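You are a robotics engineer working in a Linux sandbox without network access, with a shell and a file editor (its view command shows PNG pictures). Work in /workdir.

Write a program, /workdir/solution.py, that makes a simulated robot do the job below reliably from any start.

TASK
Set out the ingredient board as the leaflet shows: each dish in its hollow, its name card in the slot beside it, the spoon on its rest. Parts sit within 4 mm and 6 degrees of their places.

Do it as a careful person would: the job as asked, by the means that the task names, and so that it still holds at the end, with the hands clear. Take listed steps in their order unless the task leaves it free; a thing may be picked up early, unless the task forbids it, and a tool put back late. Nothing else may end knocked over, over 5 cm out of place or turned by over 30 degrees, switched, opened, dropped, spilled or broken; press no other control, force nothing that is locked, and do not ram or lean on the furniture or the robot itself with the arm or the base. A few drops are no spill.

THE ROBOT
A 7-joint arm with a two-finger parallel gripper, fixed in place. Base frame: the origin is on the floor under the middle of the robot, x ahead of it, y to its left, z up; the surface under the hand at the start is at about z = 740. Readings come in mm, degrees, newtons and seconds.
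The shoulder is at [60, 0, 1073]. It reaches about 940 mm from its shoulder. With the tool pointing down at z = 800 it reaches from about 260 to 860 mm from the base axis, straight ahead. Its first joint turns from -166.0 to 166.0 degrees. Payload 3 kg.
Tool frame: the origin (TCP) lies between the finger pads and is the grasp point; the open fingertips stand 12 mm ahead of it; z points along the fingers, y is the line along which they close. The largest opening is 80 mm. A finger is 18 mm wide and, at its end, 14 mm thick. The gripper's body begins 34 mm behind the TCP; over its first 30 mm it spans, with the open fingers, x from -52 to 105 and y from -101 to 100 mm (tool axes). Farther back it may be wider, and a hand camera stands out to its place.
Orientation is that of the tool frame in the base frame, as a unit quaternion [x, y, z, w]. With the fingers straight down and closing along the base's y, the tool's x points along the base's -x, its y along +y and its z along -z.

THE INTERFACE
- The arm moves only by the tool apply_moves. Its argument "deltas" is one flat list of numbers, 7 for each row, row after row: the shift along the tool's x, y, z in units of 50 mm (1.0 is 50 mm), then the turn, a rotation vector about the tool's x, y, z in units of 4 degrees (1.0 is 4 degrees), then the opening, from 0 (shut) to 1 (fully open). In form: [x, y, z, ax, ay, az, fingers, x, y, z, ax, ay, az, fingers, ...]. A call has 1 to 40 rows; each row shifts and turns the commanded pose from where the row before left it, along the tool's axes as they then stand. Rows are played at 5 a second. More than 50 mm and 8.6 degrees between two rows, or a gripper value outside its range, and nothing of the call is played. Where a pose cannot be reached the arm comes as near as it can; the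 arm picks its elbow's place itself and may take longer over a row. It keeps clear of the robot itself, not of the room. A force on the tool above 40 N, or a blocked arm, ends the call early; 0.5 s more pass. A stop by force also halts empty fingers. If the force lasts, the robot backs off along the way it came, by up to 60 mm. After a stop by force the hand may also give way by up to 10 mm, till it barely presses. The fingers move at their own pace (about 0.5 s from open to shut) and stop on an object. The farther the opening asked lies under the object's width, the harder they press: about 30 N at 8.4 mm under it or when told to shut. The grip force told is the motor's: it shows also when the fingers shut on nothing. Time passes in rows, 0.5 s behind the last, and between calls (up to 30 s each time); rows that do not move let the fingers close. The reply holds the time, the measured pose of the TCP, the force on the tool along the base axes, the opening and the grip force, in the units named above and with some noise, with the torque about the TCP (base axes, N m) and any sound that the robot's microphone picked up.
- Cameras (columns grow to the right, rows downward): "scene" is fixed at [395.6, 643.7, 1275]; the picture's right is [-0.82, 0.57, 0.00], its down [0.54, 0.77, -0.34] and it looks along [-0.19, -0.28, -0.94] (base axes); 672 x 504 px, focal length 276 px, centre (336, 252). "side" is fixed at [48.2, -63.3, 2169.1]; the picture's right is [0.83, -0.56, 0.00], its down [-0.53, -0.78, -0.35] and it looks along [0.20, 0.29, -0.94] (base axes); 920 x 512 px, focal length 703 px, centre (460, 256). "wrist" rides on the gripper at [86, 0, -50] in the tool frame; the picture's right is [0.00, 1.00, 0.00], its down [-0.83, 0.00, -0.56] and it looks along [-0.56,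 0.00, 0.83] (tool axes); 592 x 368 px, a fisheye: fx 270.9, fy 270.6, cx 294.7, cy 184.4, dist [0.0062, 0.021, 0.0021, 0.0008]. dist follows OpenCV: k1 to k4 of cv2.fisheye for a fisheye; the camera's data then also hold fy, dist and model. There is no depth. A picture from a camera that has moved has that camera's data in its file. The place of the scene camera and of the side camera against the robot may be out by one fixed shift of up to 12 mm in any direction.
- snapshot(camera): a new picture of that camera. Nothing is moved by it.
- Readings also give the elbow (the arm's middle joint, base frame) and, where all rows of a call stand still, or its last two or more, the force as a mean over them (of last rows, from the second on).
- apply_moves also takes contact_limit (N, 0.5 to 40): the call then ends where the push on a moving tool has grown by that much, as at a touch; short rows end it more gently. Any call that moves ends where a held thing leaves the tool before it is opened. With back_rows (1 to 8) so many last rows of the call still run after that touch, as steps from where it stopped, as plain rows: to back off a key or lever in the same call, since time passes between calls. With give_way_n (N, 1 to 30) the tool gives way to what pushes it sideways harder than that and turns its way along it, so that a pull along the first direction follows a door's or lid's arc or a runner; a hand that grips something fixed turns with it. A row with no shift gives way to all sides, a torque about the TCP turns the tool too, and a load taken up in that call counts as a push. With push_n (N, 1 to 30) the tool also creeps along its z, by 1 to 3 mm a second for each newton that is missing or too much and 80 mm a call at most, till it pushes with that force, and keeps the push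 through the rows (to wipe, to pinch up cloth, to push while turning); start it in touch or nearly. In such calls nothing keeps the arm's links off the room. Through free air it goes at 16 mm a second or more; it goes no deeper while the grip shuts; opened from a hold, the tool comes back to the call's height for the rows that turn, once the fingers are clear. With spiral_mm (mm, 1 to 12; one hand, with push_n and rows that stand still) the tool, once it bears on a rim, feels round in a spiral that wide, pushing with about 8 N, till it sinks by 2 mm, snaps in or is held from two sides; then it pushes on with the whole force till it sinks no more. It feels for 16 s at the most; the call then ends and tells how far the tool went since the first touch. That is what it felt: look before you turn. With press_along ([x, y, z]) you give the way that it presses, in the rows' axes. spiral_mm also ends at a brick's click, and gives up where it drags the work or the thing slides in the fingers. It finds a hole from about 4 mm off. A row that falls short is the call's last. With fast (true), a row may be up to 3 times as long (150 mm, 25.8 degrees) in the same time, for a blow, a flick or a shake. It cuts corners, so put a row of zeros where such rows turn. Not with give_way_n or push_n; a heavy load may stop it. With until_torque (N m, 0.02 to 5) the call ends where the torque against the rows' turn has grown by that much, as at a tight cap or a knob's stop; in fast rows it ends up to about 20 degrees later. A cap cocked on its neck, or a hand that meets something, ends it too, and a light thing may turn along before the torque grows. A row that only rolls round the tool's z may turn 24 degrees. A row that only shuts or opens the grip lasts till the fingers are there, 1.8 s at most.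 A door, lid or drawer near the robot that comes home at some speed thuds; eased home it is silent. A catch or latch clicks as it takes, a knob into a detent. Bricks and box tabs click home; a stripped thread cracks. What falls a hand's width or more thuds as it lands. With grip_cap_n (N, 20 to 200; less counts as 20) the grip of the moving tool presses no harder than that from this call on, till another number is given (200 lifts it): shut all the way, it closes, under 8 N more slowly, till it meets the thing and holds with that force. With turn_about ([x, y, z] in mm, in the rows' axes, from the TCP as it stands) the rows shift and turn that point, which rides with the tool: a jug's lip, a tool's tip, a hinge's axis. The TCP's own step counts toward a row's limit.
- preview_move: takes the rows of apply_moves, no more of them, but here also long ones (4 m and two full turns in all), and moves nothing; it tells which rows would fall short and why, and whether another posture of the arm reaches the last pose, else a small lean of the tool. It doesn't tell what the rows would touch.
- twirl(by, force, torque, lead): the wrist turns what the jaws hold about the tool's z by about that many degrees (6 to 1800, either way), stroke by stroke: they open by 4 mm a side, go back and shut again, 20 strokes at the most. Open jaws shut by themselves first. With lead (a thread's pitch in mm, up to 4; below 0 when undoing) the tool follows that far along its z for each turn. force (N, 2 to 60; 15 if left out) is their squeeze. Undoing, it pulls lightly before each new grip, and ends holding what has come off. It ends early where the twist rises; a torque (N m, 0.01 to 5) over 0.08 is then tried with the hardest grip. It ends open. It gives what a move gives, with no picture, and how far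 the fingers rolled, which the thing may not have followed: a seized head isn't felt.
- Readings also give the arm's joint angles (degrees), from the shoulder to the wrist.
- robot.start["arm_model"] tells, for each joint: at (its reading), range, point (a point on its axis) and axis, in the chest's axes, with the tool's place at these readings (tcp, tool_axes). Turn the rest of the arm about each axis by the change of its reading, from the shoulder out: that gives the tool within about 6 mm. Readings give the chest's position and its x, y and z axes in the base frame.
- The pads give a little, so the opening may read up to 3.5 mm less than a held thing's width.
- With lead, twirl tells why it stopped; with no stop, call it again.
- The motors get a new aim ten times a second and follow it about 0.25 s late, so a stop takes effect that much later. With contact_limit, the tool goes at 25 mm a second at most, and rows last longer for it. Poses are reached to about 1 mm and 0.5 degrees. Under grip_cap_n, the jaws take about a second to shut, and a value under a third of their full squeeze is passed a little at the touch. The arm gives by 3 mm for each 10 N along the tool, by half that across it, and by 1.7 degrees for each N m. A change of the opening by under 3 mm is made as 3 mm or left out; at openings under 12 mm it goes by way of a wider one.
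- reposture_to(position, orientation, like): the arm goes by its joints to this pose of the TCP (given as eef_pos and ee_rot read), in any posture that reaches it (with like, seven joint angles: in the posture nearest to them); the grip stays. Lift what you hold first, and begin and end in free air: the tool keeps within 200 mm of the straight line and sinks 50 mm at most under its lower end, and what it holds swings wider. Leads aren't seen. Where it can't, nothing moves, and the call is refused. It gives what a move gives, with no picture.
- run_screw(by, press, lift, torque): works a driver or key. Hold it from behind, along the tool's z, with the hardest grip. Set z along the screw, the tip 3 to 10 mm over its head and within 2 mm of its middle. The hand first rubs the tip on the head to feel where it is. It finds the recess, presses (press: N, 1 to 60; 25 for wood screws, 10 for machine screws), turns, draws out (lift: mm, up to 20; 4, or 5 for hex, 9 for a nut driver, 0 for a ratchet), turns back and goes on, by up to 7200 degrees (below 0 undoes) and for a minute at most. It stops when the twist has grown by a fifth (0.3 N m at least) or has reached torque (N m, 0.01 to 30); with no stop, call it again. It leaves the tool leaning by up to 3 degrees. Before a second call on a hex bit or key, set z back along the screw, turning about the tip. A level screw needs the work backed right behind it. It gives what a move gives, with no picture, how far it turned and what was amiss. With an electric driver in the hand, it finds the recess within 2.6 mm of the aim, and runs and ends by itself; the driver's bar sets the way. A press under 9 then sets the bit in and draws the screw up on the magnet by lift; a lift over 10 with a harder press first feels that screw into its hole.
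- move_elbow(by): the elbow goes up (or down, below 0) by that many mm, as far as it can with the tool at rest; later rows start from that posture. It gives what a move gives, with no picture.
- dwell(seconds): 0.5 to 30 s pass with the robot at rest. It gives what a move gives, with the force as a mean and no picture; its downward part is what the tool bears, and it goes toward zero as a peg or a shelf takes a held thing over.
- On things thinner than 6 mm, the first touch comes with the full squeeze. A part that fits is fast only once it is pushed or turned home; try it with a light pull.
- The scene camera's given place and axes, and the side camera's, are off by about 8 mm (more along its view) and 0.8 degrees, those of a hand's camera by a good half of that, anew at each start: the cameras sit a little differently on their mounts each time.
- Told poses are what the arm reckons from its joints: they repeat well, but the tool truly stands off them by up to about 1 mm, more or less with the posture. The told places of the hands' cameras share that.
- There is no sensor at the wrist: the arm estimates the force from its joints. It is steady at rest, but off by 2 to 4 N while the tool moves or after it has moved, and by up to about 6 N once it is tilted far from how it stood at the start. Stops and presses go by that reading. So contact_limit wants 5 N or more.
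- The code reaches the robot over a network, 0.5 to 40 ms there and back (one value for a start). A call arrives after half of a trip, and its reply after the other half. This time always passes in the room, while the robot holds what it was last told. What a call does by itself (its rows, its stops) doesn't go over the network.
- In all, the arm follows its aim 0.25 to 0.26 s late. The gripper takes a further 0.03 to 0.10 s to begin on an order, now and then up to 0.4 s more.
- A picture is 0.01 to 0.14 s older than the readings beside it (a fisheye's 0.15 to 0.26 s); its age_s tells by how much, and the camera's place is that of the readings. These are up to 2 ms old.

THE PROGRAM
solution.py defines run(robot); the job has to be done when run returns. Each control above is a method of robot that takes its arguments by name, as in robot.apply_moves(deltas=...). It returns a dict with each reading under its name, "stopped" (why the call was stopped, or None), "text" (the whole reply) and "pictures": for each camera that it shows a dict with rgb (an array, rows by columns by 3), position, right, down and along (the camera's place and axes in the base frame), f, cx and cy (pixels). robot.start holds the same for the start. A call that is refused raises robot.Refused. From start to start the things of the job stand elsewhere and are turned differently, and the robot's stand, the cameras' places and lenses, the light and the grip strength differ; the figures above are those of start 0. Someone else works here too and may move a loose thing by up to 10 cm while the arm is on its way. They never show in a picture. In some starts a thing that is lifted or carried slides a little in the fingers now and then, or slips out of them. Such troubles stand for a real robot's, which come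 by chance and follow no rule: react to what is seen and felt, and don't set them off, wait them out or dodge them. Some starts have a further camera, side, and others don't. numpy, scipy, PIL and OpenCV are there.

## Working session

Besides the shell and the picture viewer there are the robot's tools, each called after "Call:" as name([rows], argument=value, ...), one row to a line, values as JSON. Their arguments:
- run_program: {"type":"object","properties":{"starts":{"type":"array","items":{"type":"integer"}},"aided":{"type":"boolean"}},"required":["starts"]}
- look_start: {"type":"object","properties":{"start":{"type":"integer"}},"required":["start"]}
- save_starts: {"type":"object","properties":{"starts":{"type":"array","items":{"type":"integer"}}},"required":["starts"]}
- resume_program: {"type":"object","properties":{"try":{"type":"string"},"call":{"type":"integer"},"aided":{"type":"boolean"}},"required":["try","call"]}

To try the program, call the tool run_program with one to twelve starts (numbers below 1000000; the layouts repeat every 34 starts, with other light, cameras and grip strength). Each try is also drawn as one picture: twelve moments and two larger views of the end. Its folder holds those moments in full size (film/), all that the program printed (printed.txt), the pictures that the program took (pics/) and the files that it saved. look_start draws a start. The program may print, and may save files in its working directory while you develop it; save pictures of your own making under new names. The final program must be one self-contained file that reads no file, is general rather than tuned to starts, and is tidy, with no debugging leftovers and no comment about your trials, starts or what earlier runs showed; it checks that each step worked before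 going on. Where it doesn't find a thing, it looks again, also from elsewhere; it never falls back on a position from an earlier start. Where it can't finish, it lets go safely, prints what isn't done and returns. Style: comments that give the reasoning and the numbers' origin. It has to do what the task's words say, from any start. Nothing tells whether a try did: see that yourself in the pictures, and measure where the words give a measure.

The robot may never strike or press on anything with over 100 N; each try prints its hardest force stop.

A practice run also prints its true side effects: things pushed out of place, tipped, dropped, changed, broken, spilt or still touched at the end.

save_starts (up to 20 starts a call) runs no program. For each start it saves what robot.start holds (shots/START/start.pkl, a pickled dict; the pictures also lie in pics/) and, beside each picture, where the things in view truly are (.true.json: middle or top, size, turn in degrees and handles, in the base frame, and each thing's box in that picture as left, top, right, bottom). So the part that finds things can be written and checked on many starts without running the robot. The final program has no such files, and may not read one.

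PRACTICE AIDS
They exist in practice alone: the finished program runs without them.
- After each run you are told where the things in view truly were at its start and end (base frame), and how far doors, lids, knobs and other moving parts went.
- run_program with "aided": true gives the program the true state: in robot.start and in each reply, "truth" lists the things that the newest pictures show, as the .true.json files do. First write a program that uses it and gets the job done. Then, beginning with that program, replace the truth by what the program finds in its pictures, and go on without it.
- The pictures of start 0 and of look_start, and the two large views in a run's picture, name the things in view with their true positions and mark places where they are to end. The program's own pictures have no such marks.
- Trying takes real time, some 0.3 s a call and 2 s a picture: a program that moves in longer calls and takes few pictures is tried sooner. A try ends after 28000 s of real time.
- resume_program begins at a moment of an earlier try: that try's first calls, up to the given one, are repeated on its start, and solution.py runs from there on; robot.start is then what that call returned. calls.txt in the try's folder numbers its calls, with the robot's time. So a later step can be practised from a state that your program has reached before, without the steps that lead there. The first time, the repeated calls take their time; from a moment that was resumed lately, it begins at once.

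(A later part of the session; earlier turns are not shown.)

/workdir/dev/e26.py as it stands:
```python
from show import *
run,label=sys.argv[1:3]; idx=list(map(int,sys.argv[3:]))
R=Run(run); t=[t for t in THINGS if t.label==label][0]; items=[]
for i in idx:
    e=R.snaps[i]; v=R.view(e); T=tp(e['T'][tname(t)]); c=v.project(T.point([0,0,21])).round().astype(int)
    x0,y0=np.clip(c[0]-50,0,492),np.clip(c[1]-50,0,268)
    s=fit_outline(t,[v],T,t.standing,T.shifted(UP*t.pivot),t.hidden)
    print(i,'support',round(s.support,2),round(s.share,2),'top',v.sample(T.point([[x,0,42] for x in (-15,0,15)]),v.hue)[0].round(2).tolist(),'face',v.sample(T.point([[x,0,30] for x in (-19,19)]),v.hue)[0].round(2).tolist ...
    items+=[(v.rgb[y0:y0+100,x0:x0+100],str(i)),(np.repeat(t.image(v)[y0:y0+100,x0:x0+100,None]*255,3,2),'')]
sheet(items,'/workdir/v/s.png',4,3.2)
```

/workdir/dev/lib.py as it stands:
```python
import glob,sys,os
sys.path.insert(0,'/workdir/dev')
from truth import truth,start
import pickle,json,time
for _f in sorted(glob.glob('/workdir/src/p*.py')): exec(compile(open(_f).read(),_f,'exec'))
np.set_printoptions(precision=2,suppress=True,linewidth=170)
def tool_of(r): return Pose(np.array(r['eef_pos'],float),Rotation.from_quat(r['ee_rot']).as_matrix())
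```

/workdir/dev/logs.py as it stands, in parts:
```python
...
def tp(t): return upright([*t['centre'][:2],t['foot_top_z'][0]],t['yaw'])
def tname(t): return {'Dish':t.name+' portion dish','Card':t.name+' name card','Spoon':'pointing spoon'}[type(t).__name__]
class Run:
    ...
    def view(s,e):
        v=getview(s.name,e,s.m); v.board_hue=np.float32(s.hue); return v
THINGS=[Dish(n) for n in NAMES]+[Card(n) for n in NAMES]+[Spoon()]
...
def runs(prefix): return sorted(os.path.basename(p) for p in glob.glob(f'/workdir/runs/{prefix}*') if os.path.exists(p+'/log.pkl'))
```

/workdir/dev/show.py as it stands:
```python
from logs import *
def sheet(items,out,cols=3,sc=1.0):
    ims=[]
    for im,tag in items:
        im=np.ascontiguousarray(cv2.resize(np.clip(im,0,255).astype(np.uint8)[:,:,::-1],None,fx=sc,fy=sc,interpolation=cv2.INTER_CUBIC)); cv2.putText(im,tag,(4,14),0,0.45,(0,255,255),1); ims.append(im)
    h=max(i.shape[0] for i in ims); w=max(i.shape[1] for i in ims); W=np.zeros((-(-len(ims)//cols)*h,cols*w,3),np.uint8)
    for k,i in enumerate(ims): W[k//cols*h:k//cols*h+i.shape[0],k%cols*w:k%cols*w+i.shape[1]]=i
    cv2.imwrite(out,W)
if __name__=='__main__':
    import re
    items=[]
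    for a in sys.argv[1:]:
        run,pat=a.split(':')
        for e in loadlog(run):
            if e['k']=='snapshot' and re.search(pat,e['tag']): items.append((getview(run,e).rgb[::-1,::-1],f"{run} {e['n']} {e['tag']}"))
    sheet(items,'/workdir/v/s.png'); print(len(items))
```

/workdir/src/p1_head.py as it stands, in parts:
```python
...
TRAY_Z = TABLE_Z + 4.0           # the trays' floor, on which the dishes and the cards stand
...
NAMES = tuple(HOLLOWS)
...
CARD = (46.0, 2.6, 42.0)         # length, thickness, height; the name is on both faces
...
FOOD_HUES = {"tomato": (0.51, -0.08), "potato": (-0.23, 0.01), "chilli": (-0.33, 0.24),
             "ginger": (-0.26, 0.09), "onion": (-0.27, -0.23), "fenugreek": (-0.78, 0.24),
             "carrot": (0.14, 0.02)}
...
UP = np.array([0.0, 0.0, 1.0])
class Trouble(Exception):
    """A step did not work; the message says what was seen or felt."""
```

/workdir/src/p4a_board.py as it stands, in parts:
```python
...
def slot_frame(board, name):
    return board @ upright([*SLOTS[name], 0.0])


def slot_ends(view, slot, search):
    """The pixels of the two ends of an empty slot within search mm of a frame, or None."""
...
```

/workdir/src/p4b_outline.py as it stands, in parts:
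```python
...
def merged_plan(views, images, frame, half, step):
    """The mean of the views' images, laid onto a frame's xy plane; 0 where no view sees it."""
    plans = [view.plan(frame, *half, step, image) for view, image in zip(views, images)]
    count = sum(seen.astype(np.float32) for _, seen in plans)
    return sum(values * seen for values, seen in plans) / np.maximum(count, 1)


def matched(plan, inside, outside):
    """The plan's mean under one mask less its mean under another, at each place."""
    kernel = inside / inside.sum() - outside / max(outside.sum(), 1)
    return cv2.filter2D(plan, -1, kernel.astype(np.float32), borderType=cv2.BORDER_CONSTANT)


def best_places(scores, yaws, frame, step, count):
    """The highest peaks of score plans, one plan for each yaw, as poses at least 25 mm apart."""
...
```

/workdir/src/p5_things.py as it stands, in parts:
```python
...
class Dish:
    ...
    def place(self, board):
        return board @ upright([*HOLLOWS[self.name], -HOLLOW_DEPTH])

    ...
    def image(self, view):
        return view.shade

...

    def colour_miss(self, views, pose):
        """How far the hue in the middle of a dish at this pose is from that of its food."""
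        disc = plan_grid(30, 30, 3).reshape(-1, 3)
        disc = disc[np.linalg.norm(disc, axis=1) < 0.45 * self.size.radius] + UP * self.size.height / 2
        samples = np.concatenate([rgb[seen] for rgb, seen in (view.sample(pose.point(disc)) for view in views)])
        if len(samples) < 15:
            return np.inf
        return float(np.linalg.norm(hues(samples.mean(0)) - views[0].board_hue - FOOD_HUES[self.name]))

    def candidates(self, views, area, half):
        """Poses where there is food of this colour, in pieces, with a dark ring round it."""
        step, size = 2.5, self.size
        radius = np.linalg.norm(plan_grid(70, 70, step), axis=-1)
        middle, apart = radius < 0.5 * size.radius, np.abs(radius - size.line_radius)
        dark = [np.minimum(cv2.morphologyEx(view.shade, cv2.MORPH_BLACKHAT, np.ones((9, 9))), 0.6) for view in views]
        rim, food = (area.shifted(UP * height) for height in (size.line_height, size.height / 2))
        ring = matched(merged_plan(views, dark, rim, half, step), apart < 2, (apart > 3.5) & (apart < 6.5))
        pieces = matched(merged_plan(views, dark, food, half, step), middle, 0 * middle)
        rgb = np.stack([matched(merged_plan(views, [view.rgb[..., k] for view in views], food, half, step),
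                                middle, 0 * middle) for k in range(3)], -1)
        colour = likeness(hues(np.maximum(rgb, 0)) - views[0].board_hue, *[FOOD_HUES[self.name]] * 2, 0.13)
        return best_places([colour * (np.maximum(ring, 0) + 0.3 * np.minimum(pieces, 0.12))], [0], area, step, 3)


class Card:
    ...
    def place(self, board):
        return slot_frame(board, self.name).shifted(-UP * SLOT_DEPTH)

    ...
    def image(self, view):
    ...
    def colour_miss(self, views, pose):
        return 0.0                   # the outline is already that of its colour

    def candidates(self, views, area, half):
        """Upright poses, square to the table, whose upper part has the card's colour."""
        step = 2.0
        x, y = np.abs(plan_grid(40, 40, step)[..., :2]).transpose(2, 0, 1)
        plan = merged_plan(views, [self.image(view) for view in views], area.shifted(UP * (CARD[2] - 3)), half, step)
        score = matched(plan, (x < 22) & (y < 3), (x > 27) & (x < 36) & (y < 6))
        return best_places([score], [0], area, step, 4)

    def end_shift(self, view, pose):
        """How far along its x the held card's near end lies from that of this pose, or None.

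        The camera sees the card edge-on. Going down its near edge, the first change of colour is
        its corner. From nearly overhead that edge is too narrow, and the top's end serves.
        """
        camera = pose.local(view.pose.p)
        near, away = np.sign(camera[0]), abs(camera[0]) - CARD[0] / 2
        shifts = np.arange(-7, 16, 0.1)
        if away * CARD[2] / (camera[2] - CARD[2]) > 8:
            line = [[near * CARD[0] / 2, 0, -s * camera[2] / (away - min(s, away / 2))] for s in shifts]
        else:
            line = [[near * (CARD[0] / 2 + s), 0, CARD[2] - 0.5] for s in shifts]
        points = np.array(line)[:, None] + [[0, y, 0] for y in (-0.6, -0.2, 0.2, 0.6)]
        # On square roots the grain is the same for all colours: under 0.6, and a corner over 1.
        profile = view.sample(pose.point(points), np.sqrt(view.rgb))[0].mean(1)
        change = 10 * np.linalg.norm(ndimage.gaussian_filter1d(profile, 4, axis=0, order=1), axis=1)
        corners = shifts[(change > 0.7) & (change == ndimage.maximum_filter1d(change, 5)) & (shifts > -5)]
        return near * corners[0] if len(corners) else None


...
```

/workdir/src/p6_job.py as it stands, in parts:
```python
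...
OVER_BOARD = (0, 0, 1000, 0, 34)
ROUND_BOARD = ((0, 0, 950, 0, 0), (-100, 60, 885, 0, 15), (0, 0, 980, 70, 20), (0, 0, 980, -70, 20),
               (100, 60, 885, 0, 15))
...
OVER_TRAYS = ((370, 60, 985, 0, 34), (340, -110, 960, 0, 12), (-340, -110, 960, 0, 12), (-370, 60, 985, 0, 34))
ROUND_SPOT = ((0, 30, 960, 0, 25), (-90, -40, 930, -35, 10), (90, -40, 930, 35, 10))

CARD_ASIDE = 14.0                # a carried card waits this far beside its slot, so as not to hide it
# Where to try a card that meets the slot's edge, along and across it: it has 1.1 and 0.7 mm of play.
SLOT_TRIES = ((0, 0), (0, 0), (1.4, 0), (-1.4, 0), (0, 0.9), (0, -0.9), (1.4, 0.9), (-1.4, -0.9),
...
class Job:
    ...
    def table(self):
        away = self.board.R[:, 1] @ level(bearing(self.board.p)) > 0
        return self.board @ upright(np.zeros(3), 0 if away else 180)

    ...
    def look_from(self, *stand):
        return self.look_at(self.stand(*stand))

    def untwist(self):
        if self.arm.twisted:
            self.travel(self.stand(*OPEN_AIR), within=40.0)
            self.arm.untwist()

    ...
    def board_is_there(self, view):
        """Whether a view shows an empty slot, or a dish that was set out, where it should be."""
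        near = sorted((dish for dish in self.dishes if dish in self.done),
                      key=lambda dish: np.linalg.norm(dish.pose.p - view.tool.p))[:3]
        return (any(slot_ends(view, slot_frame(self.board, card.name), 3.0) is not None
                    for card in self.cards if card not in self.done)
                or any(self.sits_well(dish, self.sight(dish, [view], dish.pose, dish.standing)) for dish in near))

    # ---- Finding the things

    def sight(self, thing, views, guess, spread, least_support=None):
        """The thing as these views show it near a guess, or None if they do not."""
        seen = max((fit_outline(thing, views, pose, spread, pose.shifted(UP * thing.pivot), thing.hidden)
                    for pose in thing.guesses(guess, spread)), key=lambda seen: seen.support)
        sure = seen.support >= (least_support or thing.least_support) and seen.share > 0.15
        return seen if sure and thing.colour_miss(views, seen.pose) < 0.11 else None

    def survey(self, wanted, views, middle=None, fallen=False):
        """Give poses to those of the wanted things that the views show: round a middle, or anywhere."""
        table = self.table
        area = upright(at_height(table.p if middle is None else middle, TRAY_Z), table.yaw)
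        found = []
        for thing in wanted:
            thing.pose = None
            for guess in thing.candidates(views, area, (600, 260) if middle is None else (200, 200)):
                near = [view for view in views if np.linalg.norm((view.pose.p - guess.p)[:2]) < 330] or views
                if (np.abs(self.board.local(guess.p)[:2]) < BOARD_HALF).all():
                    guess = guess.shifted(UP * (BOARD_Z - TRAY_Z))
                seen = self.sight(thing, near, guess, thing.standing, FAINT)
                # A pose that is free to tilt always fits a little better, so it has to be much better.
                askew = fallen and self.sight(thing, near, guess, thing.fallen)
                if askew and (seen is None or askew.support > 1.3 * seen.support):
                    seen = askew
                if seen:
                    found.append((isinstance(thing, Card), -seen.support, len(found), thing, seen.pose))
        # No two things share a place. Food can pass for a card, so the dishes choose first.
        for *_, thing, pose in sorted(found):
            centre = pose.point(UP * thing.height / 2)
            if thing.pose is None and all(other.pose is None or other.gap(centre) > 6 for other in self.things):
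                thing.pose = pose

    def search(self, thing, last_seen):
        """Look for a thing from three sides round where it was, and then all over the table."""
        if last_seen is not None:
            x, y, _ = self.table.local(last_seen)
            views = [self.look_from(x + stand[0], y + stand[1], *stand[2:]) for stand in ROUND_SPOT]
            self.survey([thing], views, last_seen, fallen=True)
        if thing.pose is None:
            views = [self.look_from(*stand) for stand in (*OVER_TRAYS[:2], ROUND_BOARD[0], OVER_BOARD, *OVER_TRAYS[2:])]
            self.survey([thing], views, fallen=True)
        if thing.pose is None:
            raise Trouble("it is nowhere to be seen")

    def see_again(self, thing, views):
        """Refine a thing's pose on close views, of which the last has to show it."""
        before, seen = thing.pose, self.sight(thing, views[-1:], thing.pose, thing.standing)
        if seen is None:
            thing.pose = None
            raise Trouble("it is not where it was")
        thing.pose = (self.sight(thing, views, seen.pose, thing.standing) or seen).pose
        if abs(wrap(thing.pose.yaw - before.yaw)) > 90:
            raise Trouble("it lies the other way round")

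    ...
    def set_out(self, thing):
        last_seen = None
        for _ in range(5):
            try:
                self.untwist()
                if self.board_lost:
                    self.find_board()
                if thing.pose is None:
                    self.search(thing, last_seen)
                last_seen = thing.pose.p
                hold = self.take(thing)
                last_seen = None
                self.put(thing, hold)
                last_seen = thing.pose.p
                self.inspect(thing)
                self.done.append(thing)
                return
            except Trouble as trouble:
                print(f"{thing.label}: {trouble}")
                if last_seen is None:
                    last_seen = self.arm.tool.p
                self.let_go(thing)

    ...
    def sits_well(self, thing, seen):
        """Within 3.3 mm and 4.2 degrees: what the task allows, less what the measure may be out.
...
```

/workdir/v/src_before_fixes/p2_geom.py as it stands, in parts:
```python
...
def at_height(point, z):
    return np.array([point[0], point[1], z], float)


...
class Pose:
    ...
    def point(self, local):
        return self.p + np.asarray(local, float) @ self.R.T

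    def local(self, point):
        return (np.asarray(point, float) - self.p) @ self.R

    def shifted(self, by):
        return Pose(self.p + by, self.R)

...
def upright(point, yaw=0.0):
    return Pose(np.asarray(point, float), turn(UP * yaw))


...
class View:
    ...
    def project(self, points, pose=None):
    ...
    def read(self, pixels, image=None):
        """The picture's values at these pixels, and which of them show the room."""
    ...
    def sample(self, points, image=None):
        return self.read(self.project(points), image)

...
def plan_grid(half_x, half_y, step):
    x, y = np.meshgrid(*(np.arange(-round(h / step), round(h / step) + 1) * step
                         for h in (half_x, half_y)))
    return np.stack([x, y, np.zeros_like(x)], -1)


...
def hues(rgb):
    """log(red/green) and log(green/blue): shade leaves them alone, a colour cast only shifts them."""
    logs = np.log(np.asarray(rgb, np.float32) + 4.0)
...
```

View /workdir/v/s.png

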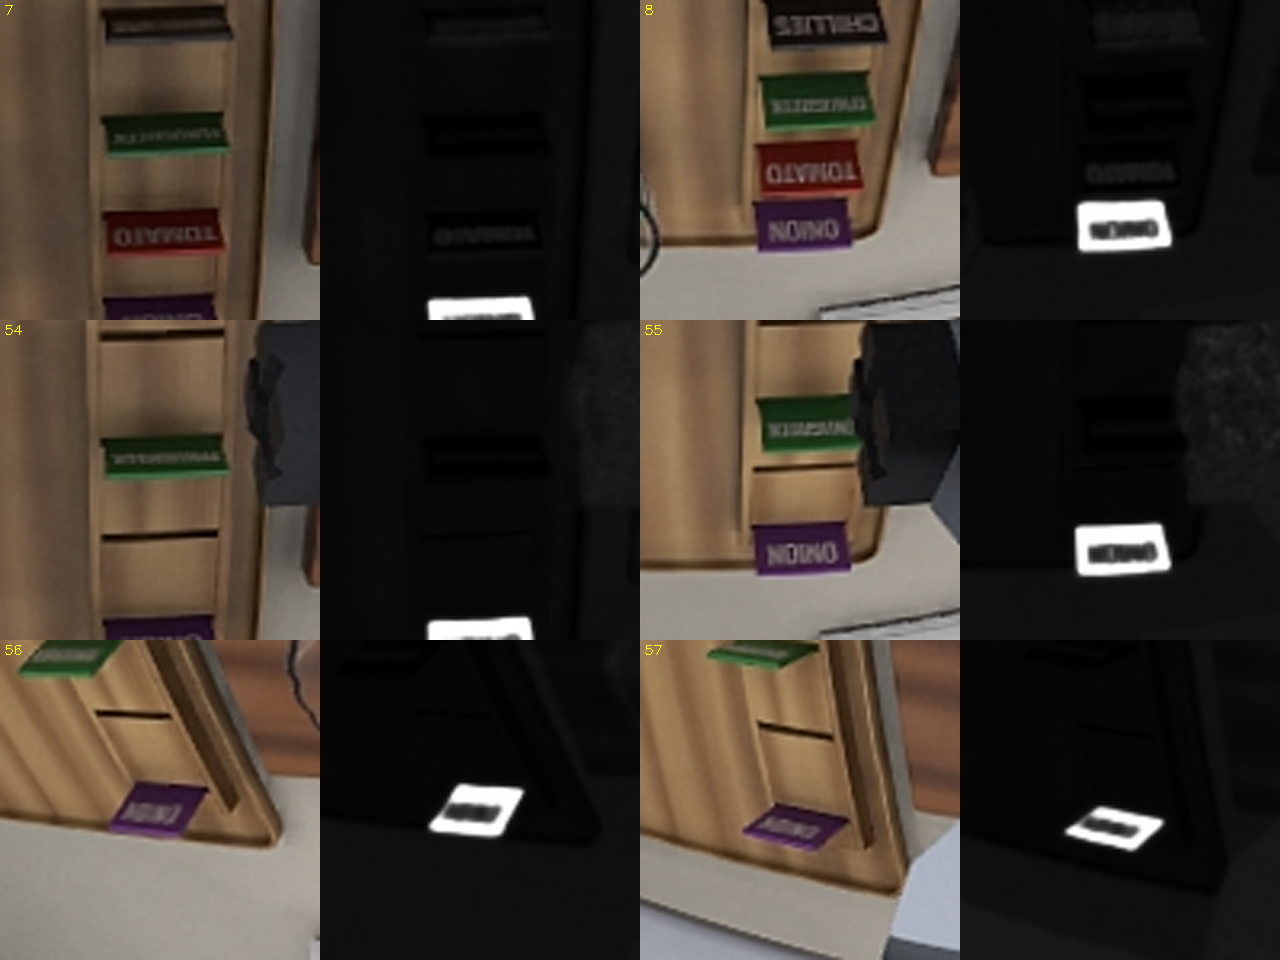

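```bash
cd /workdir/dev && cat > e27.py <<'EOF'
from logs import *
def cand(self,views,area,half,mode):
    step = 2.0
    x, y = np.abs(plan_grid(40, 40, step)[..., :2]).transpose(2, 0, 1)
    images=[self.image(view) for view in views]
    S={}
    for h in (39,14,12,47):
        plan = merged_plan(views, images, area.shifted(UP * h), half, step)
        S[h]=matched(plan, (x < 22) & (y < 3), (x > 27) & (x < 36) & (y < 6))
    return [best_places([s], [0], area, step, 4) for s in (S[39],S[39]+S[14],S[39]+0.5*S[12],S[39]+0.5*S[14]-0.3*S[47],S[39]-0.4*S[47])]
def one(run):
    R=Run(run); E=[e for e in R.snaps if e['tag']==''][1:5]; V=[R.view(e) for e in E]
    if len(E)<4: return None
    area=upright(at_height(R.table.p,TRAY_Z),R.table.yaw); out=[]
    for t in THINGS[7:14]:
        T=tp(E[-1]['T'][tname(t)])
        out.append([min([np.linalg.norm((c.p-T.p)[:2]) for c in C]+[99]) for C in cand(t,V,area,(600,260),0)])
    return run,np.array(out)
if __name__=='__main__':
    from multiprocessing import Pool
    A=[]
    with Pool(2) as p:
        for l in p.imap(one,[r for a in sys.argv[1:] for r in runs(a)]):
            if l: A.append(l[1]); print(l[0],l[1].max(0).round(),[NAMES[k][:3] for k in l[1].argmax(0)])
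    A=np.array(A); print((A>5).sum(0)); print(np.median(A,0))
EOF
python e27.py 014 015 017 018 019 021 022
```

```text
014_start34 [2. 1. 2. 2. 2.] ['car', 'oni', 'car', 'chi', 'car']
014_start35 [3. 3. 3. 3. 3.] ['car', 'chi', 'chi', 'chi', 'chi']
014_start36 [4. 1. 1. 2. 2.] ['chi', 'oni', 'oni', 'gin', 'gin']
014_start37 [3. 2. 2. 2. 3.] ['chi', 'oni', 'fen', 'fen', 'car']
014_start38 [4. 2. 2. 3. 4.] ['chi', 'oni', 'oni', 'gin', 'chi']
014_start39 [4. 2. 4. 4. 4.] ['car', 'chi', 'car', 'car', 'car']
014_start40 [3. 3. 3. 3. 3.] ['car', 'car', 'car', 'car', 'oni']
014_start41 [4. 3. 4. 3. 4.] ['oni', 'car', 'oni', 'car', 'oni']
017_start11 [3. 3. 3. 3. 3.] ['car', 'pot', 'pot', 'pot', 'pot']
017_start40 [2. 3. 3. 3. 3.] ['car', 'oni', 'oni', 'oni', 'oni']
017_start41 [4. 3. 3. 3. 3.] ['car', 'tom', 'oni', 'tom', 'oni']
018_start11 [3. 3. 2. 3. 2.] ['car', 'pot', 'gin', 'pot', 'gin']
018_start40 [2. 2. 3. 3. 2.] ['car', 'tom', 'oni', 'oni', 'car']
019_start42 [4. 2. 2. 2. 2.] ['car', 'fen', 'car', 'car', 'chi']
019_start43 [2. 4. 4. 4. 3.] ['fen', 'tom', 'oni', 'tom', 'gin']
021_start4 [3. 3. 3. 3. 3.] ['pot', 'car', 'car', 'car', 'pot']
021_start44 [99.  3.  3.  3.  4.] ['chi', 'chi', 'chi', 'chi', 'car']
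021_start46 [3. 1. 2. 1. 3.] ['car', 'pot', 'chi', 'pot', 'car']
021_start47 [4. 2. 2. 2. 2.] ['car', 'pot', 'car', 'pot', 'gin']
021_start48 [4. 2. 2. 2. 4.] ['car', 'oni', 'oni', 'oni', 'car']
021_start49 [3. 1. 2. 1. 3.] ['car', 'chi', 'tom', 'chi', 'car']
022_start50 [2. 2. 2. 2. 2.] ['oni', 'oni', 'oni', 'oni', 'oni']
022_start51 [5. 3. 3. 3. 3.] ['car', 'car', 'car', 'car', 'pot']
022_start52 [5. 2. 2. 2. 5.] ['car', 'pot', 'chi', 'gin', 'car']
022_start53 [3. 2. 1. 2. 3.] ['chi', 'gin', 'car', 'gin', 'car']
022_start54 [3. 2. 2. 2. 2.] ['car', 'tom', 'pot', 'tom', 'fen']
022_start55 [6. 2. 2. 2. 2.] ['car', 'fen', 'pot', 'pot', 'car']
022_start56 [2. 2. 2. 2. 2.] ['gin', 'oni', 'chi', 'chi', 'chi']
022_start57 [3. 2. 2. 3. 3.] ['oni', 'pot', 'pot', 'chi', 'oni']
[[0 0 0 0 0]
 [0 0 0 0 0]
 [1 0 0 0 0]
 [0 0 0 0 0]
 [0 0 0 0 0]
 [0 0 0 0 0]
 [2 0 0 0 0]]
[[1.42 1.36 1.23 1.25 1.15]
 [1.77 1.51 1.54 1.67 1.73]
 [1.99 1.22 1.48 1.23 1.73]
 [1.03 1.08 0.98 1.41 1.9 ]
 [1.33 1.47 1.58 1.47 1.75]
 [1.53 1.36 0.92 1.01 1.41]
 [2.86 1.46 1.61 1.22 2.5 ]]
```

```bash
cd /workdir/dev && cat > e28.py <<'EOF'
from show import *
class J(Job):
    def __init__(s): pass
items=[]
for run in [r for a in sys.argv[1:] for r in runs(a)]:
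    R=Run(run); j=J(); j.board=R.B
    for e in R.snaps:
        if e['tag']=='set_out/put/carry spoon':
            v=R.view(e); out=[]
            for d in sorted(THINGS[:14],key=lambda d:np.linalg.norm(d.place(R.B).p-v.tool.p))[:6]:
                s=j.sight(d,[v],d.place(R.B),d.standing)
                out.append(f'{d.label[:3]}{d.label[-4]} '+('-' if s is None else f'{s.support:.2f}/{s.share:.1f} {np.linalg.norm((s.pose.p-d.place(R.B).p)[:2]):.1f}'))
            print(run,e['n'],' | '.join(out))
            if '56' in run: items.append((v.rgb,str(e['n'])))
if items: sheet(items,'/workdir/v/s.png',2)
EOF
python e28.py 021 022
```

```text
021_start4 391 onic 0.77/1.0 0.6 | carc - | card 0.44/0.6 1.0 | onid 0.63/1.0 1.4 | fenc - | fend -
021_start44 412 onic 0.79/1.0 0.7 | carc 0.80/0.5 0.8 | card 0.46/0.5 1.2 | onid 0.64/1.0 2.4 | fenc - | fend -
021_start46 387 onic 0.76/1.0 1.4 | carc - | card 0.38/0.6 3.4 | onid 0.58/1.0 2.8 | fenc - | fend -
021_start46 390 card 0.58/0.6 1.9 | carc - | onic 0.80/1.0 0.7 | onid 0.66/1.0 2.6 | fenc - | fend -
021_start46 393 onic 0.76/1.0 0.8 | carc - | card 0.39/0.6 1.8 | onid 0.58/1.0 2.5 | fenc - | fend -
021_start47 433 onic 0.73/1.0 2.9 | carc 0.86/0.5 1.3 | card 0.45/0.6 2.4 | onid 0.45/1.0 2.1 | fenc - | fend -
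021_start48 382 onic 0.76/1.0 0.3 | carc 0.92/0.6 1.8 | card 0.45/0.6 2.2 | onid 0.62/1.0 0.9 | fenc - | fend -
021_start49 417 onic 0.77/1.0 0.7 | carc 0.87/0.5 0.5 | card 0.49/0.6 1.6 | onid 0.61/1.0 0.6 | fenc - | fend -
022_start50 378 onic 0.74/1.0 0.5 | carc 0.77/0.6 0.2 | card 0.48/0.5 0.7 | onid 0.50/1.0 2.1 | fenc - | fend -
022_start51 376 onic 0.74/1.0 0.2 | carc 0.82/0.7 0.2 | card 0.55/0.5 0.9 | onid 0.58/1.0 0.2 | fenc - | fend -
022_start52 385 onic 0.76/1.0 1.0 | carc 0.88/0.5 1.1 | card 0.50/0.5 2.1 | onid 0.57/1.0 2.0 | fenc - | fend -
022_start53 394 onic 0.74/1.0 0.8 | carc 0.88/0.6 1.3 | card 0.44/0.6 0.4 | onid 0.53/1.0 2.9 | fenc - | fend -
022_start54 404 onic 0.76/1.0 0.4 | carc - | card 0.38/0.6 3.0 | onid 0.57/1.0 3.3 | fenc - | fend -
022_start55 502 onic - | carc - | card 0.45/0.6 2.9 | onid 0.62/1.0 1.4 | fenc 0.39/0.3 1.2 | fend -
022_start56 387 onic 0.74/1.0 0.8 | carc 0.87/0.5 0.7 | card - | onid 0.46/1.0 2.8 | fenc - | fend -
022_start56 390 card - | carc 0.78/1.0 0.4 | onic 0.62/0.4 1.3 | onid 0.46/1.0 3.0 | fenc - | fend -
022_start56 466 onic 0.73/1.0 0.6 | carc 0.87/0.5 0.7 | card 0.52/0.5 1.3 | onid 0.47/1.0 2.9 | fenc - | fend -
022_start57 394 onic 0.72/1.0 0.5 | carc 0.88/0.7 0.7 | card 0.45/0.5 0.3 | onid 0.52/1.0 1.5 | fenc - | fend -
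```

View /workdir/v/s.png

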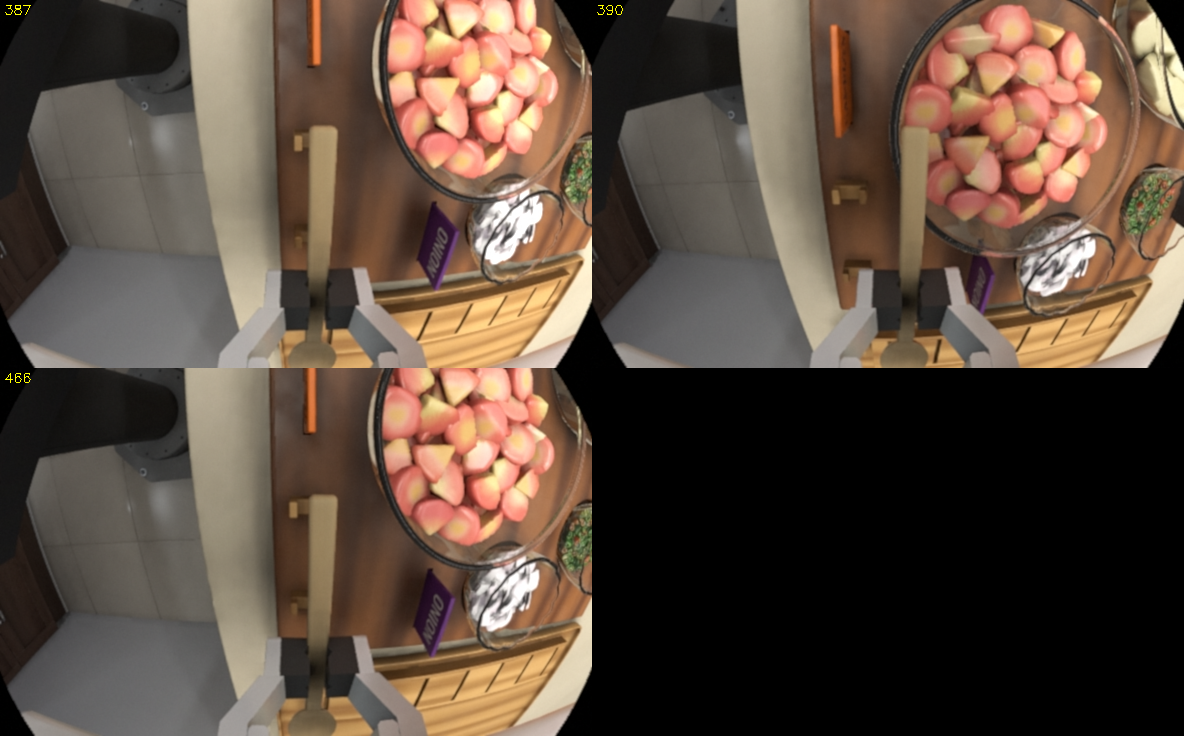

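```bash
cd /workdir/dev && cat > e29.py <<'EOF'
from logs import *
def hue_of(t,views,pose):
    disc = plan_grid(30, 30, 3).reshape(-1, 3)
    disc = disc[np.linalg.norm(disc, axis=1) < 0.45 * t.size.radius] + UP * t.size.height / 2
    samples = np.concatenate([rgb[seen] for rgb, seen in (view.sample(pose.point(disc)) for view in views)])
    if len(samples)<15: return None
    return hues(samples.mean(0))-views[0].board_hue,samples.mean(0).max()
def one(run):
    R=Run(run); out=[]
    E=[e for e in R.snaps if e['tag']==''][1:5]; V=[R.view(e) for e in E]
    for k,t in enumerate(THINGS[:7]):
        T=tp(E[-1]['T'][tname(t)]); W=[v for v in V if np.linalg.norm((v.pose.p-T.p)[:2])<330] or V
        h=hue_of(t,W,T)
        if h: out.append((k,0,*h[0],h[1]))
        for e in R.snaps:
            if e['tag'] in ('set_out/take '+t.label,'set_out/inspect '+t.label):
                h=hue_of(t,[R.view(e)],tp(e['T'][tname(t)]))
                if h: out.append((k,1 if 'take' in e['tag'] else 2,*h[0],h[1]))
    return out
if __name__=='__main__':
    from multiprocessing import Pool
    with Pool(2) as p: A=np.array([x for l in p.imap(one,[r for a in sys.argv[1:] for r in runs(a)]) for x in l])
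    for k,n in enumerate(NAMES):
        for m in range(3):
            a=A[(A[:,0]==k)&(A[:,1]==m)]; d=np.linalg.norm(a[:,2:4]-FOOD_HUES[n],axis=1)
            print(n,m,len(a),'mean',a[:,2:4].mean(0),'sd',a[:,2:4].std(0),'model',FOOD_HUES[n],'worst',np.sort(d)[-4:],a[d.argmax(),2:])
EOF
python e29.py 014 017 018 019 021 022
```

```text
tomato 0 29 mean [ 0.5  -0.09] sd [0.02 0.01] model (0.51, -0.08) worst [0.03 0.03 0.03 0.05] [  0.47  -0.09 166.04]
tomato 1 62 mean [ 0.52 -0.09] sd [0.03 0.01] model (0.51, -0.08) worst [0.05 0.06 0.07 0.1 ] [ 0.41 -0.11 70.16]
tomato 2 29 mean [ 0.54 -0.08] sd [0.03 0.01] model (0.51, -0.08) worst [0.06 0.06 0.06 0.07] [ 0.57 -0.06 99.38]
potato 0 29 mean [-0.23  0.02] sd [0.01 0.01] model (-0.23, 0.01) worst [0.02 0.03 0.03 0.04] [ -0.24   0.05 137.8 ]
potato 1 62 mean [-0.23  0.03] sd [0.01 0.01] model (-0.23, 0.01) worst [0.04 0.04 0.04 0.04] [-0.24  0.05 99.26]
potato 2 29 mean [-0.23  0.01] sd [0.01 0.01] model (-0.23, 0.01) worst [0.02 0.02 0.02 0.03] [ -0.22   0.04 165.01]
chilli 0 29 mean [-0.33  0.23] sd [0.02 0.01] model (-0.33, 0.24) worst [0.04 0.04 0.04 0.04] [-0.37  0.22 84.32]
chilli 1 58 mean [-0.34  0.24] sd [0.02 0.02] model (-0.33, 0.24) worst [0.04 0.04 0.05 0.06] [-0.39  0.23 45.49]
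chilli 2 29 mean [-0.33  0.24] sd [0.01 0.01] model (-0.33, 0.24) worst [0.02 0.03 0.04 0.04] [-0.31  0.2  73.33]
ginger 0 29 mean [-0.26  0.1 ] sd [0.   0.01] model (-0.26, 0.09) worst [0.02 0.02 0.03 0.03] [ -0.26   0.12 124.77]
ginger 1 59 mean [-0.26  0.07] sd [0.01 0.02] model (-0.26, 0.09) worst [0.04 0.04 0.05 0.06] [ -0.28   0.03 106.  ]
ginger 2 29 mean [-0.26  0.07] sd [0.01 0.01] model (-0.26, 0.09) worst [0.03 0.03 0.03 0.03] [ -0.27   0.06 147.53]
onion 0 29 mean [-0.26 -0.22] sd [0.   0.01] model (-0.27, -0.23) worst [0.02 0.02 0.04 0.04] [ -0.25  -0.19 214.12]
onion 1 62 mean [-0.26 -0.23] sd [0.01 0.01] model (-0.27, -0.23) worst [0.04 0.04 0.04 0.04] [ -0.25  -0.19 229.72]
onion 2 29 mean [-0.26 -0.23] sd [0.01 0.01] model (-0.27, -0.23) worst [0.02 0.03 0.03 0.04] [ -0.24  -0.2  198.84]
fenugreek 0 29 mean [-0.79  0.23] sd [0.01 0.01] model (-0.78, 0.24) worst [0.03 0.03 0.03 0.04] [-0.82  0.24 56.71]
fenugreek 1 60 mean [-0.8   0.24] sd [0.01 0.01] model (-0.78, 0.24) worst [0.05 0.05 0.05 0.06] [-0.84  0.24 59.99]
fenugreek 2 29 mean [-0.79  0.23] sd [0.01 0.01] model (-0.78, 0.24) worst [0.03 0.03 0.03 0.03] [-0.78  0.21 83.26]
carrot 0 29 mean [0.15 0.01] sd [0.01 0.01] model (0.14, 0.02) worst [0.03 0.03 0.04 0.04] [  0.11  -0.01 197.59]
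carrot 1 62 mean [0.15 0.02] sd [0.02 0.01] model (0.14, 0.02) worst [0.05 0.05 0.05 0.06] [  0.2    0.02 125.43]
carrot 2 30 mean [0.14 0.02] sd [0.02 0.01] model (0.14, 0.02) worst [0.04 0.04 0.04 0.04] [  0.1    0.01 191.01]
```

```bash
cd /workdir && python - <<'EOF'
p='src/p5_things.py'; s=open(p).read()
old=s[s.index('        """Upright poses, square to the table, whose upper part'):s.index('    def end_shift')]
new='''        """Upright poses, square to the table, with the card's colour above and below its name."""
        step = 2.0
        x, y = np.abs(plan_grid(40, 40, step)[..., :2]).transpose(2, 0, 1)
        images = [self.image(view) for view in views]
        plan = sum(merged_plan(views, images, area.shifted(UP * z), half, step) for z in (CARD[2] - 3, self.hidden + 1))
        score = matched(plan, (x < 22) & (y < 3), (x > 27) & (x < 36) & (y < 6))
        return best_places([score], [0], area, step, 4)

'''
s=s.replace(old,new)
old=s[s.index('    def colour_miss(self, views, pose):\n        """How far'):s.index('    def candidates(self, views, area, half):\n        """Poses where there is food')]
new='''    def has_its_colour(self, views, pose):
        """Whether a dish at this pose holds its food. Hues vary by 0.05; two foods differ by 0.17 or more."""
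        disc = plan_grid(30, 30, 3).reshape(-1, 3)
        disc = disc[np.linalg.norm(disc, axis=1) < 0.45 * self.size.radius] + UP * self.size.height / 2
        samples = np.concatenate([rgb[seen] for rgb, seen in (view.sample(pose.point(disc)) for view in views)])
        return (len(samples) >= 15
                and np.linalg.norm(hues(samples.mean(0)) - views[0].board_hue - FOOD_HUES[self.name]) < 0.11)

'''
s=s.replace(old,new)
s=s.replace('''    def colour_miss(self, views, pose):
        return 0.0                   # the outline is already that of its colour

''','').replace('''    def colour_miss(self, views, pose):
        return 0.0

''','')
open(p,'w').write(s)

p='src/p6_job.py'; s=open(p).read()
s=s.replace('''        sure = seen.support >= (least_support or thing.least_support) and seen.share > 0.15
        return seen if sure and thing.colour_miss(views, seen.pose) < 0.11 else None
''','''        return seen if seen.support >= (least_support or thing.least_support) and seen.share > 0.15 else None
''')
s=s.replace('''                near = [view for view in views if np.linalg.norm((view.pose.p - guess.p)[:2]) < 330] or views
''','''                showing = [view for view in views if view.sample(guess.point([UP * thing.height / 2]))[1][0]] or views
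                near = [view for view in showing if np.linalg.norm((view.pose.p - guess.p)[:2]) < 330] or showing
''')
s=s.replace('''                if seen:
                    found.append''','''                # The dishes' rims are all alike; the other outlines are those of a colour.
                if seen and (not isinstance(thing, Dish) or thing.has_its_colour(near, seen.pose)):
                    found.append''')
old=s[s.index('        """Whether a view shows an empty slot'):s.index('    # ---- Finding the things')]
new='''        """Whether a view shows an empty slot, or a thing that was set out, where it should be."""
        near = sorted(self.done, key=lambda thing: np.linalg.norm(thing.pose.p - view.tool.p))[:4]
        return (any(slot_ends(view, slot_frame(self.board, card.name), 3.0) is not None
                    for card in self.cards if card not in self.done)
                or any(self.sits_well(thing, self.sight(thing, [view], thing.pose, thing.standing)) for thing in near))

'''
s=s.replace(old,new)
old=s[s.index('    def search(self'):s.index('    def see_again')]
new='''    def search(self, thing, last_seen, change):
        """Look for a thing from three sides round where it was, and then all over the table. The
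        change is added to each stand, so that no two searches see the same."""
        if last_seen is not None:
            spot = [*self.table.local(last_seen)[:2], 0, 0, 0]
            views = [self.look_from(*np.add(stand, spot) + change) for stand in ROUND_SPOT]
            self.survey([thing], views, last_seen, fallen=True)
        if thing.pose is None:
            stands = (*OVER_TRAYS[:2], ROUND_BOARD[0], OVER_BOARD, *OVER_TRAYS[2:])
            self.survey([thing], [self.look_from(*np.add(stand, change)) for stand in stands], fallen=True)
        if thing.pose is None:
            raise Trouble("it is nowhere to be seen")

'''
s=s.replace(old,new)
s=s.replace('''        for _ in range(5):
            try:
                self.untwist()''','''        for change in STAND_CHANGES:
            try:
                self.untwist()''').replace("self.search(thing, last_seen)","self.search(thing, last_seen, change)")
s=s.replace('''ROUND_SPOT = ((0, 30, 960, 0, 25), (-90, -40, 930, -35, 10), (90, -40, 930, 35, 10))
''','''ROUND_SPOT = ((0, 30, 960, 0, 25), (-90, -40, 930, -35, 10), (90, -40, 930, 35, 10))
STAND_CHANGES = ((0, 30, 0, 0, -15), (0, 0, 0, 0, 0), (40, 0, -20, 25, -8), (-40, 0, -20, -25, -8),
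                 (0, -50, 20, 0, -5))   # one for each attempt at a thing
''')
open(p,'w').write(s)
EOF
./build.sh dev/spy.py; cd dev; cat > e3.py <<'EOF'
from logs import *
class J(Job):
    def __init__(s): pass
# replay the first survey, reporting weak true sightings and strong false ones
def one(run):
    R=Run(run); E=[e for e in R.snaps if e['tag']==''][1:5]; V=[R.view(e) for e in E]
    j=J(); j.board=R.B; j.things=THINGS; rec={}
    for t in THINGS: t.pose=None
    def sight(t,views,g,*a):
        s=Job.sight(j,t,views,g,*a)
        if s and (not isinstance(t,Dish) or t.has_its_colour(views,s.pose)): rec.setdefault(t,[]).append(s)
        return s
    j.sight=sight; j.survey(THINGS,V); out=[]
    for t in THINGS:
        T=tp(E[-1]['T'][tname(t)]); d=99 if t.pose is None else np.linalg.norm((t.pose.p-T.p)[:2])
        good=max([s.support for s in rec.get(t,[]) if np.linalg.norm((s.pose.p-T.p)[:2])<8]+[0]); bad=max([s.support for s in rec.get(t,[]) if np.linalg.norm((s.pose.p-T.p)[:2])>=8]+[0])
        if good<0.27 or d>2.5 or bad>0.6*good: out.append(f'{t.label} {good:.2f} d{d:.1f} /{bad:.2f}')
    return f'{run} '+' | '.join(out)
if __name__=='__main__':
    from multiprocessing import Pool
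    with Pool(2) as p:
        for l in p.imap(one,[r for a in sys.argv[1:] for r in runs(a)]): print(l)
EOF
python e3.py 014 017 019 021 022
```

```text
1541 solution.py
014_start34 tomato card 0.29 d3.4 /0.26 | chilli card 0.39 d2.5 /0.31 | onion card 0.34 d2.8 /0.00 | fenugreek card 0.29 d2.0 /0.22
014_start35 tomato card 0.31 d2.3 /0.22 | chilli card 0.46 d1.1 /0.43
014_start36 
014_start37 tomato card 0.28 d2.9 /0.25 | onion card 0.40 d3.0 /0.00 | fenugreek card 0.38 d3.1 /0.19
014_start38 tomato card 0.28 d2.0 /0.22
014_start39 tomato card 0.25 d3.2 /0.22 | chilli card 0.42 d2.5 /0.34 | onion card 0.39 d2.7 /0.00 | fenugreek card 0.35 d3.0 /0.25
014_start40 tomato card 0.34 d1.0 /0.21 | chilli card 0.52 d0.2 /0.32 | spoon 0.45 d0.9 /0.28
014_start41 tomato card 0.23 d1.5 /0.00 | chilli card 0.41 d3.1 /0.26 | onion card 0.00 d99.0 /0.00 | fenugreek card 0.33 d3.9 /0.23 | spoon 0.40 d0.8 /0.35
017_start11 tomato card 0.35 d2.3 /0.39
017_start40 spoon 0.45 d0.5 /0.29
017_start41 tomato card 0.22 d1.5 /0.30 | chilli card 0.44 d3.4 /0.34 | onion card 0.00 d99.0 /0.00 | fenugreek card 0.33 d4.2 /0.20 | spoon 0.39 d0.7 /0.37
019_start42 chilli card 0.46 d0.5 /0.36
019_start43 onion dish 0.54 d0.7 /0.47 | tomato card 0.29 d1.7 /0.20 | potato card 0.40 d2.9 /0.00
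021_start4 tomato card 0.29 d3.5 /0.24 | chilli card 0.41 d1.3 /0.40 | fenugreek card 0.36 d2.0 /0.25
021_start44 onion dish 0.68 d1.2 /0.43 | tomato card 0.39 d1.5 /0.28 | chilli card 0.55 d1.1 /0.49
021_start46 tomato card 0.32 d2.8 /0.19 | chilli card 0.46 d1.9 /0.33 | spoon 0.40 d0.9 /0.32
021_start47 tomato card 0.26 d1.7 /0.23 | chilli card 0.45 d0.8 /0.39
021_start48 tomato card 0.35 d1.8 /0.25
021_start49 tomato card 0.34 d2.1 /0.23 | chilli card 0.50 d0.8 /0.37
022_start50 chilli card 0.43 d0.6 /0.34 | spoon 0.32 d1.3 /0.27
022_start51 tomato card 0.36 d2.2 /0.25 | chilli card 0.48 d0.9 /0.41
022_start52 tomato card 0.29 d1.6 /0.20 | chilli card 0.49 d1.1 /0.38
022_start53 tomato card 0.31 d3.0 /0.21 | chilli card 0.44 d1.1 /0.33
022_start54 tomato card 0.33 d2.5 /0.23 | chilli card 0.38 d1.5 /0.24
022_start55 tomato card 0.33 d2.7 /0.00 | onion card 0.43 d3.5 /0.00
022_start56 tomato card 0.32 d3.9 /0.21 | chilli card 0.34 d2.0 /0.42 | spoon 0.33 d1.0 /0.25
022_start57 tomato card 0.27 d3.0 /0.21 | chilli card 0.39 d2.0 /0.31 | onion card 0.38 d3.3 /0.00 | fenugreek card 0.30 d3.1 /0.00
```

```bash
cd /workdir/dev && cat > e30.py <<'EOF'
from logs import *
class J(Job):
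    def __init__(s): pass
def one(run):
    R=Run(run); E=[e for e in R.snaps if e['tag']==''][1:5]; V=[R.view(e) for e in E]
    j=J(); j.board=R.B; j.things=THINGS; rec={}
    for t in THINGS: t.pose=None
    def sight(t,views,g,*a):
        s=Job.sight(j,t,views,g,*a)
        if s and (not isinstance(t,Dish) or t.has_its_colour(views,s.pose)): rec.setdefault(t,[]).append(s)
        return s
    j.sight=sight; j.survey(THINGS,V); out=[]
    TT={t:tp(E[-1]['T'][tname(t)]) for t in THINGS}
    good={t:max([s.support for s in rec.get(t,[]) if np.linalg.norm((s.pose.p-TT[t].p)[:2])<8]+[0]) for t in THINGS}
    for t in THINGS:
        for s in rec.get(t,[]):
            if np.linalg.norm((s.pose.p-TT[t].p)[:2])>=8 and s.support>0.7*good[t]:
                o=min(THINGS,key=lambda o:np.linalg.norm((s.pose.p-TT[o].p)[:2])); d=np.linalg.norm((s.pose.p-TT[o].p)[:2])
                out.append(f'{t.label} {good[t]:.2f}/{s.support:.2f} '+(f'on {o.label} {d:.0f} ({good[o]:.2f})' if d<45 else f'at {R.table.local(s.pose.p)[:2].round()}'))
    return f'{run} '+' | '.join(out)
if __name__=='__main__':
    from multiprocessing import Pool
    with Pool(2) as p:
        for l in p.imap(one,[r for a in sys.argv[1:] for r in runs(a)]): print(l)
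EOF
python e30.py 014 017 019 021 022 | cut -c5-; python e26.py 014_start41 "onion card" 7 8 > /dev/null
```

```text
start34 tomato card 0.29/0.26 on tomato dish 15 (0.33) | chilli card 0.39/0.31 on ginger card 1 (0.47) | fenugreek card 0.29/0.22 on fenugreek dish 31 (0.46)
start35 chilli card 0.46/0.43 on ginger card 1 (0.55)
start36 
start37 tomato card 0.28/0.25 on tomato dish 13 (0.54)
start38 tomato card 0.28/0.22 on tomato dish 16 (0.63)
start39 tomato card 0.25/0.22 on tomato dish 16 (0.43) | chilli card 0.42/0.34 on ginger card 1 (0.53) | fenugreek card 0.35/0.25 on fenugreek dish 32 (0.53)
start40 
start41 fenugreek card 0.33/0.23 on fenugreek dish 27 (0.46) | spoon 0.40/0.35 at [-438.  187.]
start11 tomato card 0.35/0.39 on tomato dish 13 (0.65)
start40 
start41 tomato card 0.22/0.30 on tomato dish 16 (0.47) | chilli card 0.44/0.34 on ginger card 2 (0.56) | spoon 0.39/0.37 at [-439.  187.]
start42 chilli card 0.46/0.36 on ginger card 1 (0.58)
start43 onion dish 0.54/0.47 at [-286. -260.] | onion dish 0.54/0.39 at [ 220. -258.] | tomato card 0.29/0.20 on tomato dish 19 (0.49)
start4 tomato card 0.29/0.24 on tomato dish 16 (0.61) | chilli card 0.41/0.40 on ginger card 0 (0.55)
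start44 tomato card 0.39/0.28 on tomato dish 12 (0.64) | chilli card 0.55/0.49 at [-257. -261.]
start46 chilli card 0.46/0.33 on ginger card 1 (0.48) | spoon 0.40/0.32 at [-379.  188.]
start47 tomato card 0.26/0.20 on tomato dish 20 (0.40) | tomato card 0.26/0.23 on tomato dish 15 (0.40) | chilli card 0.45/0.39 on ginger card 0 (0.42)
start48 tomato card 0.35/0.25 on tomato dish 17 (0.69)
start49 chilli card 0.50/0.37 on ginger card 1 (0.54)
start50 chilli card 0.43/0.34 on ginger card 1 (0.53) | spoon 0.32/0.27 at [494. 156.]
start51 chilli card 0.48/0.41 on ginger card 1 (0.56)
start52 tomato card 0.29/0.20 on tomato dish 14 (0.64) | chilli card 0.49/0.38 on ginger card 1 (0.55)
start53 chilli card 0.44/0.33 on ginger card 1 (0.55)
start54 
start55 
start56 chilli card 0.34/0.42 on ginger card 0 (0.54) | spoon 0.33/0.25 at [-461.  175.]
start57 tomato card 0.27/0.21 on tomato dish 21 (0.37) | chilli card 0.39/0.31 on ginger card 1 (0.45)
```

View /workdir/v/s.png

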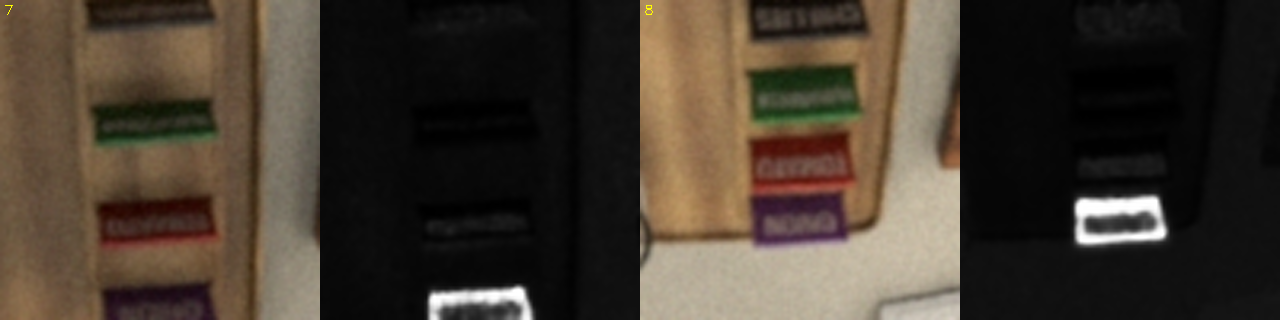

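```bash
cd /workdir/dev && cat > e31.py <<'EOF'
from logs import *
class J(Job):
    def __init__(s): pass
def one(run):
    R=Run(run); j=J(); out=[]
    for k,t in enumerate(THINGS):
        E=[e for e in R.snaps if e['tag']=='set_out/take '+t.label][-2:]
        if len(E)<2: continue
        row=[k]
        for e in E:
            s=j.sight(t,[R.view(e)],tp(e['T'][tname(t)]),t.standing,0.01); row+=[s.support,s.share] if s else [0,0]
        out.append(row)
    Y=[R.table.local(R.L[40]['T'][tname(t)]['centre'])[:2] for t in THINGS if tname(t) in R.L[40]['T']]
    return out,np.min(Y,0),np.max(Y,0)
if __name__=='__main__':
    from multiprocessing import Pool
    with Pool(2) as p: X=list(p.imap(one,[r for a in sys.argv[1:] for r in runs(a)]))
    A=np.array([x for l in X for x in l[0]]); print(np.min([x[1] for x in X],0),np.max([x[2] for x in X],0))
    for k,t in enumerate(THINGS):
        a=A[A[:,0]==k]; print(t.label,len(a),'hover',np.sort(a[:,1])[[0,1,len(a)//2]],a[:,2].min().round(2),'near',np.sort(a[:,3])[[0,1,len(a)//2]],a[:,4].min().round(2))
EOF
python e31.py 017 018 019 021 022; python - <<'EOF'
from show import *
items=[]
for run,xy in (('017_start41',(-439,187)),('019_start43',(-286,-260)),('022_start50',(494,156))):
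    R=Run(run)
    for e in (R.snaps[9:11] if xy[0]<0 else R.snaps[7:9]):
        v=R.view(e); im=v.rgb.copy(); c=v.project(at_height(R.table.point([*xy,0]),755)).round().astype(int); cv2.circle(im,tuple(map(int,c)),14,(255,0,255),1); items.append((im,run))
sheet(items,'/workdir/v/s.png',2)
EOF
```

```text
[-472.17 -182.37] [470.5  197.58]
tomato dish 21 hover [0.68 0.7  0.78] 1.0 near [0.5  0.56 0.68] 0.82
potato dish 21 hover [0.56 0.56 0.6 ] 1.0 near [0.6  0.6  0.62] 0.83
chilli dish 21 hover [0.56 0.57 0.69] 1.0 near [0.6  0.61 0.68] 0.82
ginger dish 21 hover [0.61 0.67 0.81] 1.0 near [0.62 0.67 0.78] 0.82
onion dish 21 hover [0.72 0.74 0.81] 1.0 near [0.72 0.73 0.75] 0.82
fenugreek dish 21 hover [0.56 0.57 0.62] 0.89 near [0.53 0.58 0.61] 0.82
carrot dish 21 hover [0.51 0.52 0.57] 1.0 near [0.58 0.59 0.61] 0.83
tomato card 21 hover [0.5  0.5  0.54] 1.0 near [0.69 0.71 0.79] 1.0
potato card 21 hover [0.64 0.66 0.7 ] 1.0 near [0.65 0.67 0.76] 1.0
chilli card 21 hover [0.66 0.68 0.74] 0.71 near [0.66 0.68 0.73] 1.0
ginger card 21 hover [0.68 0.69 0.71] 1.0 near [0.76 0.77 0.8 ] 1.0
onion card 20 hover [0.54 0.56 0.62] 1.0 near [0.61 0.75 0.83] 1.0
fenugreek card 21 hover [0.56 0.57 0.61] 1.0 near [0.63 0.68 0.74] 1.0
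carrot card 21 hover [0.66 0.66 0.71] 1.0 near [0.61 0.63 0.69] 1.0
spoon 21 hover [0.48 0.55 0.68] 1.0 near [0.61 0.69 0.76] 0.94
```

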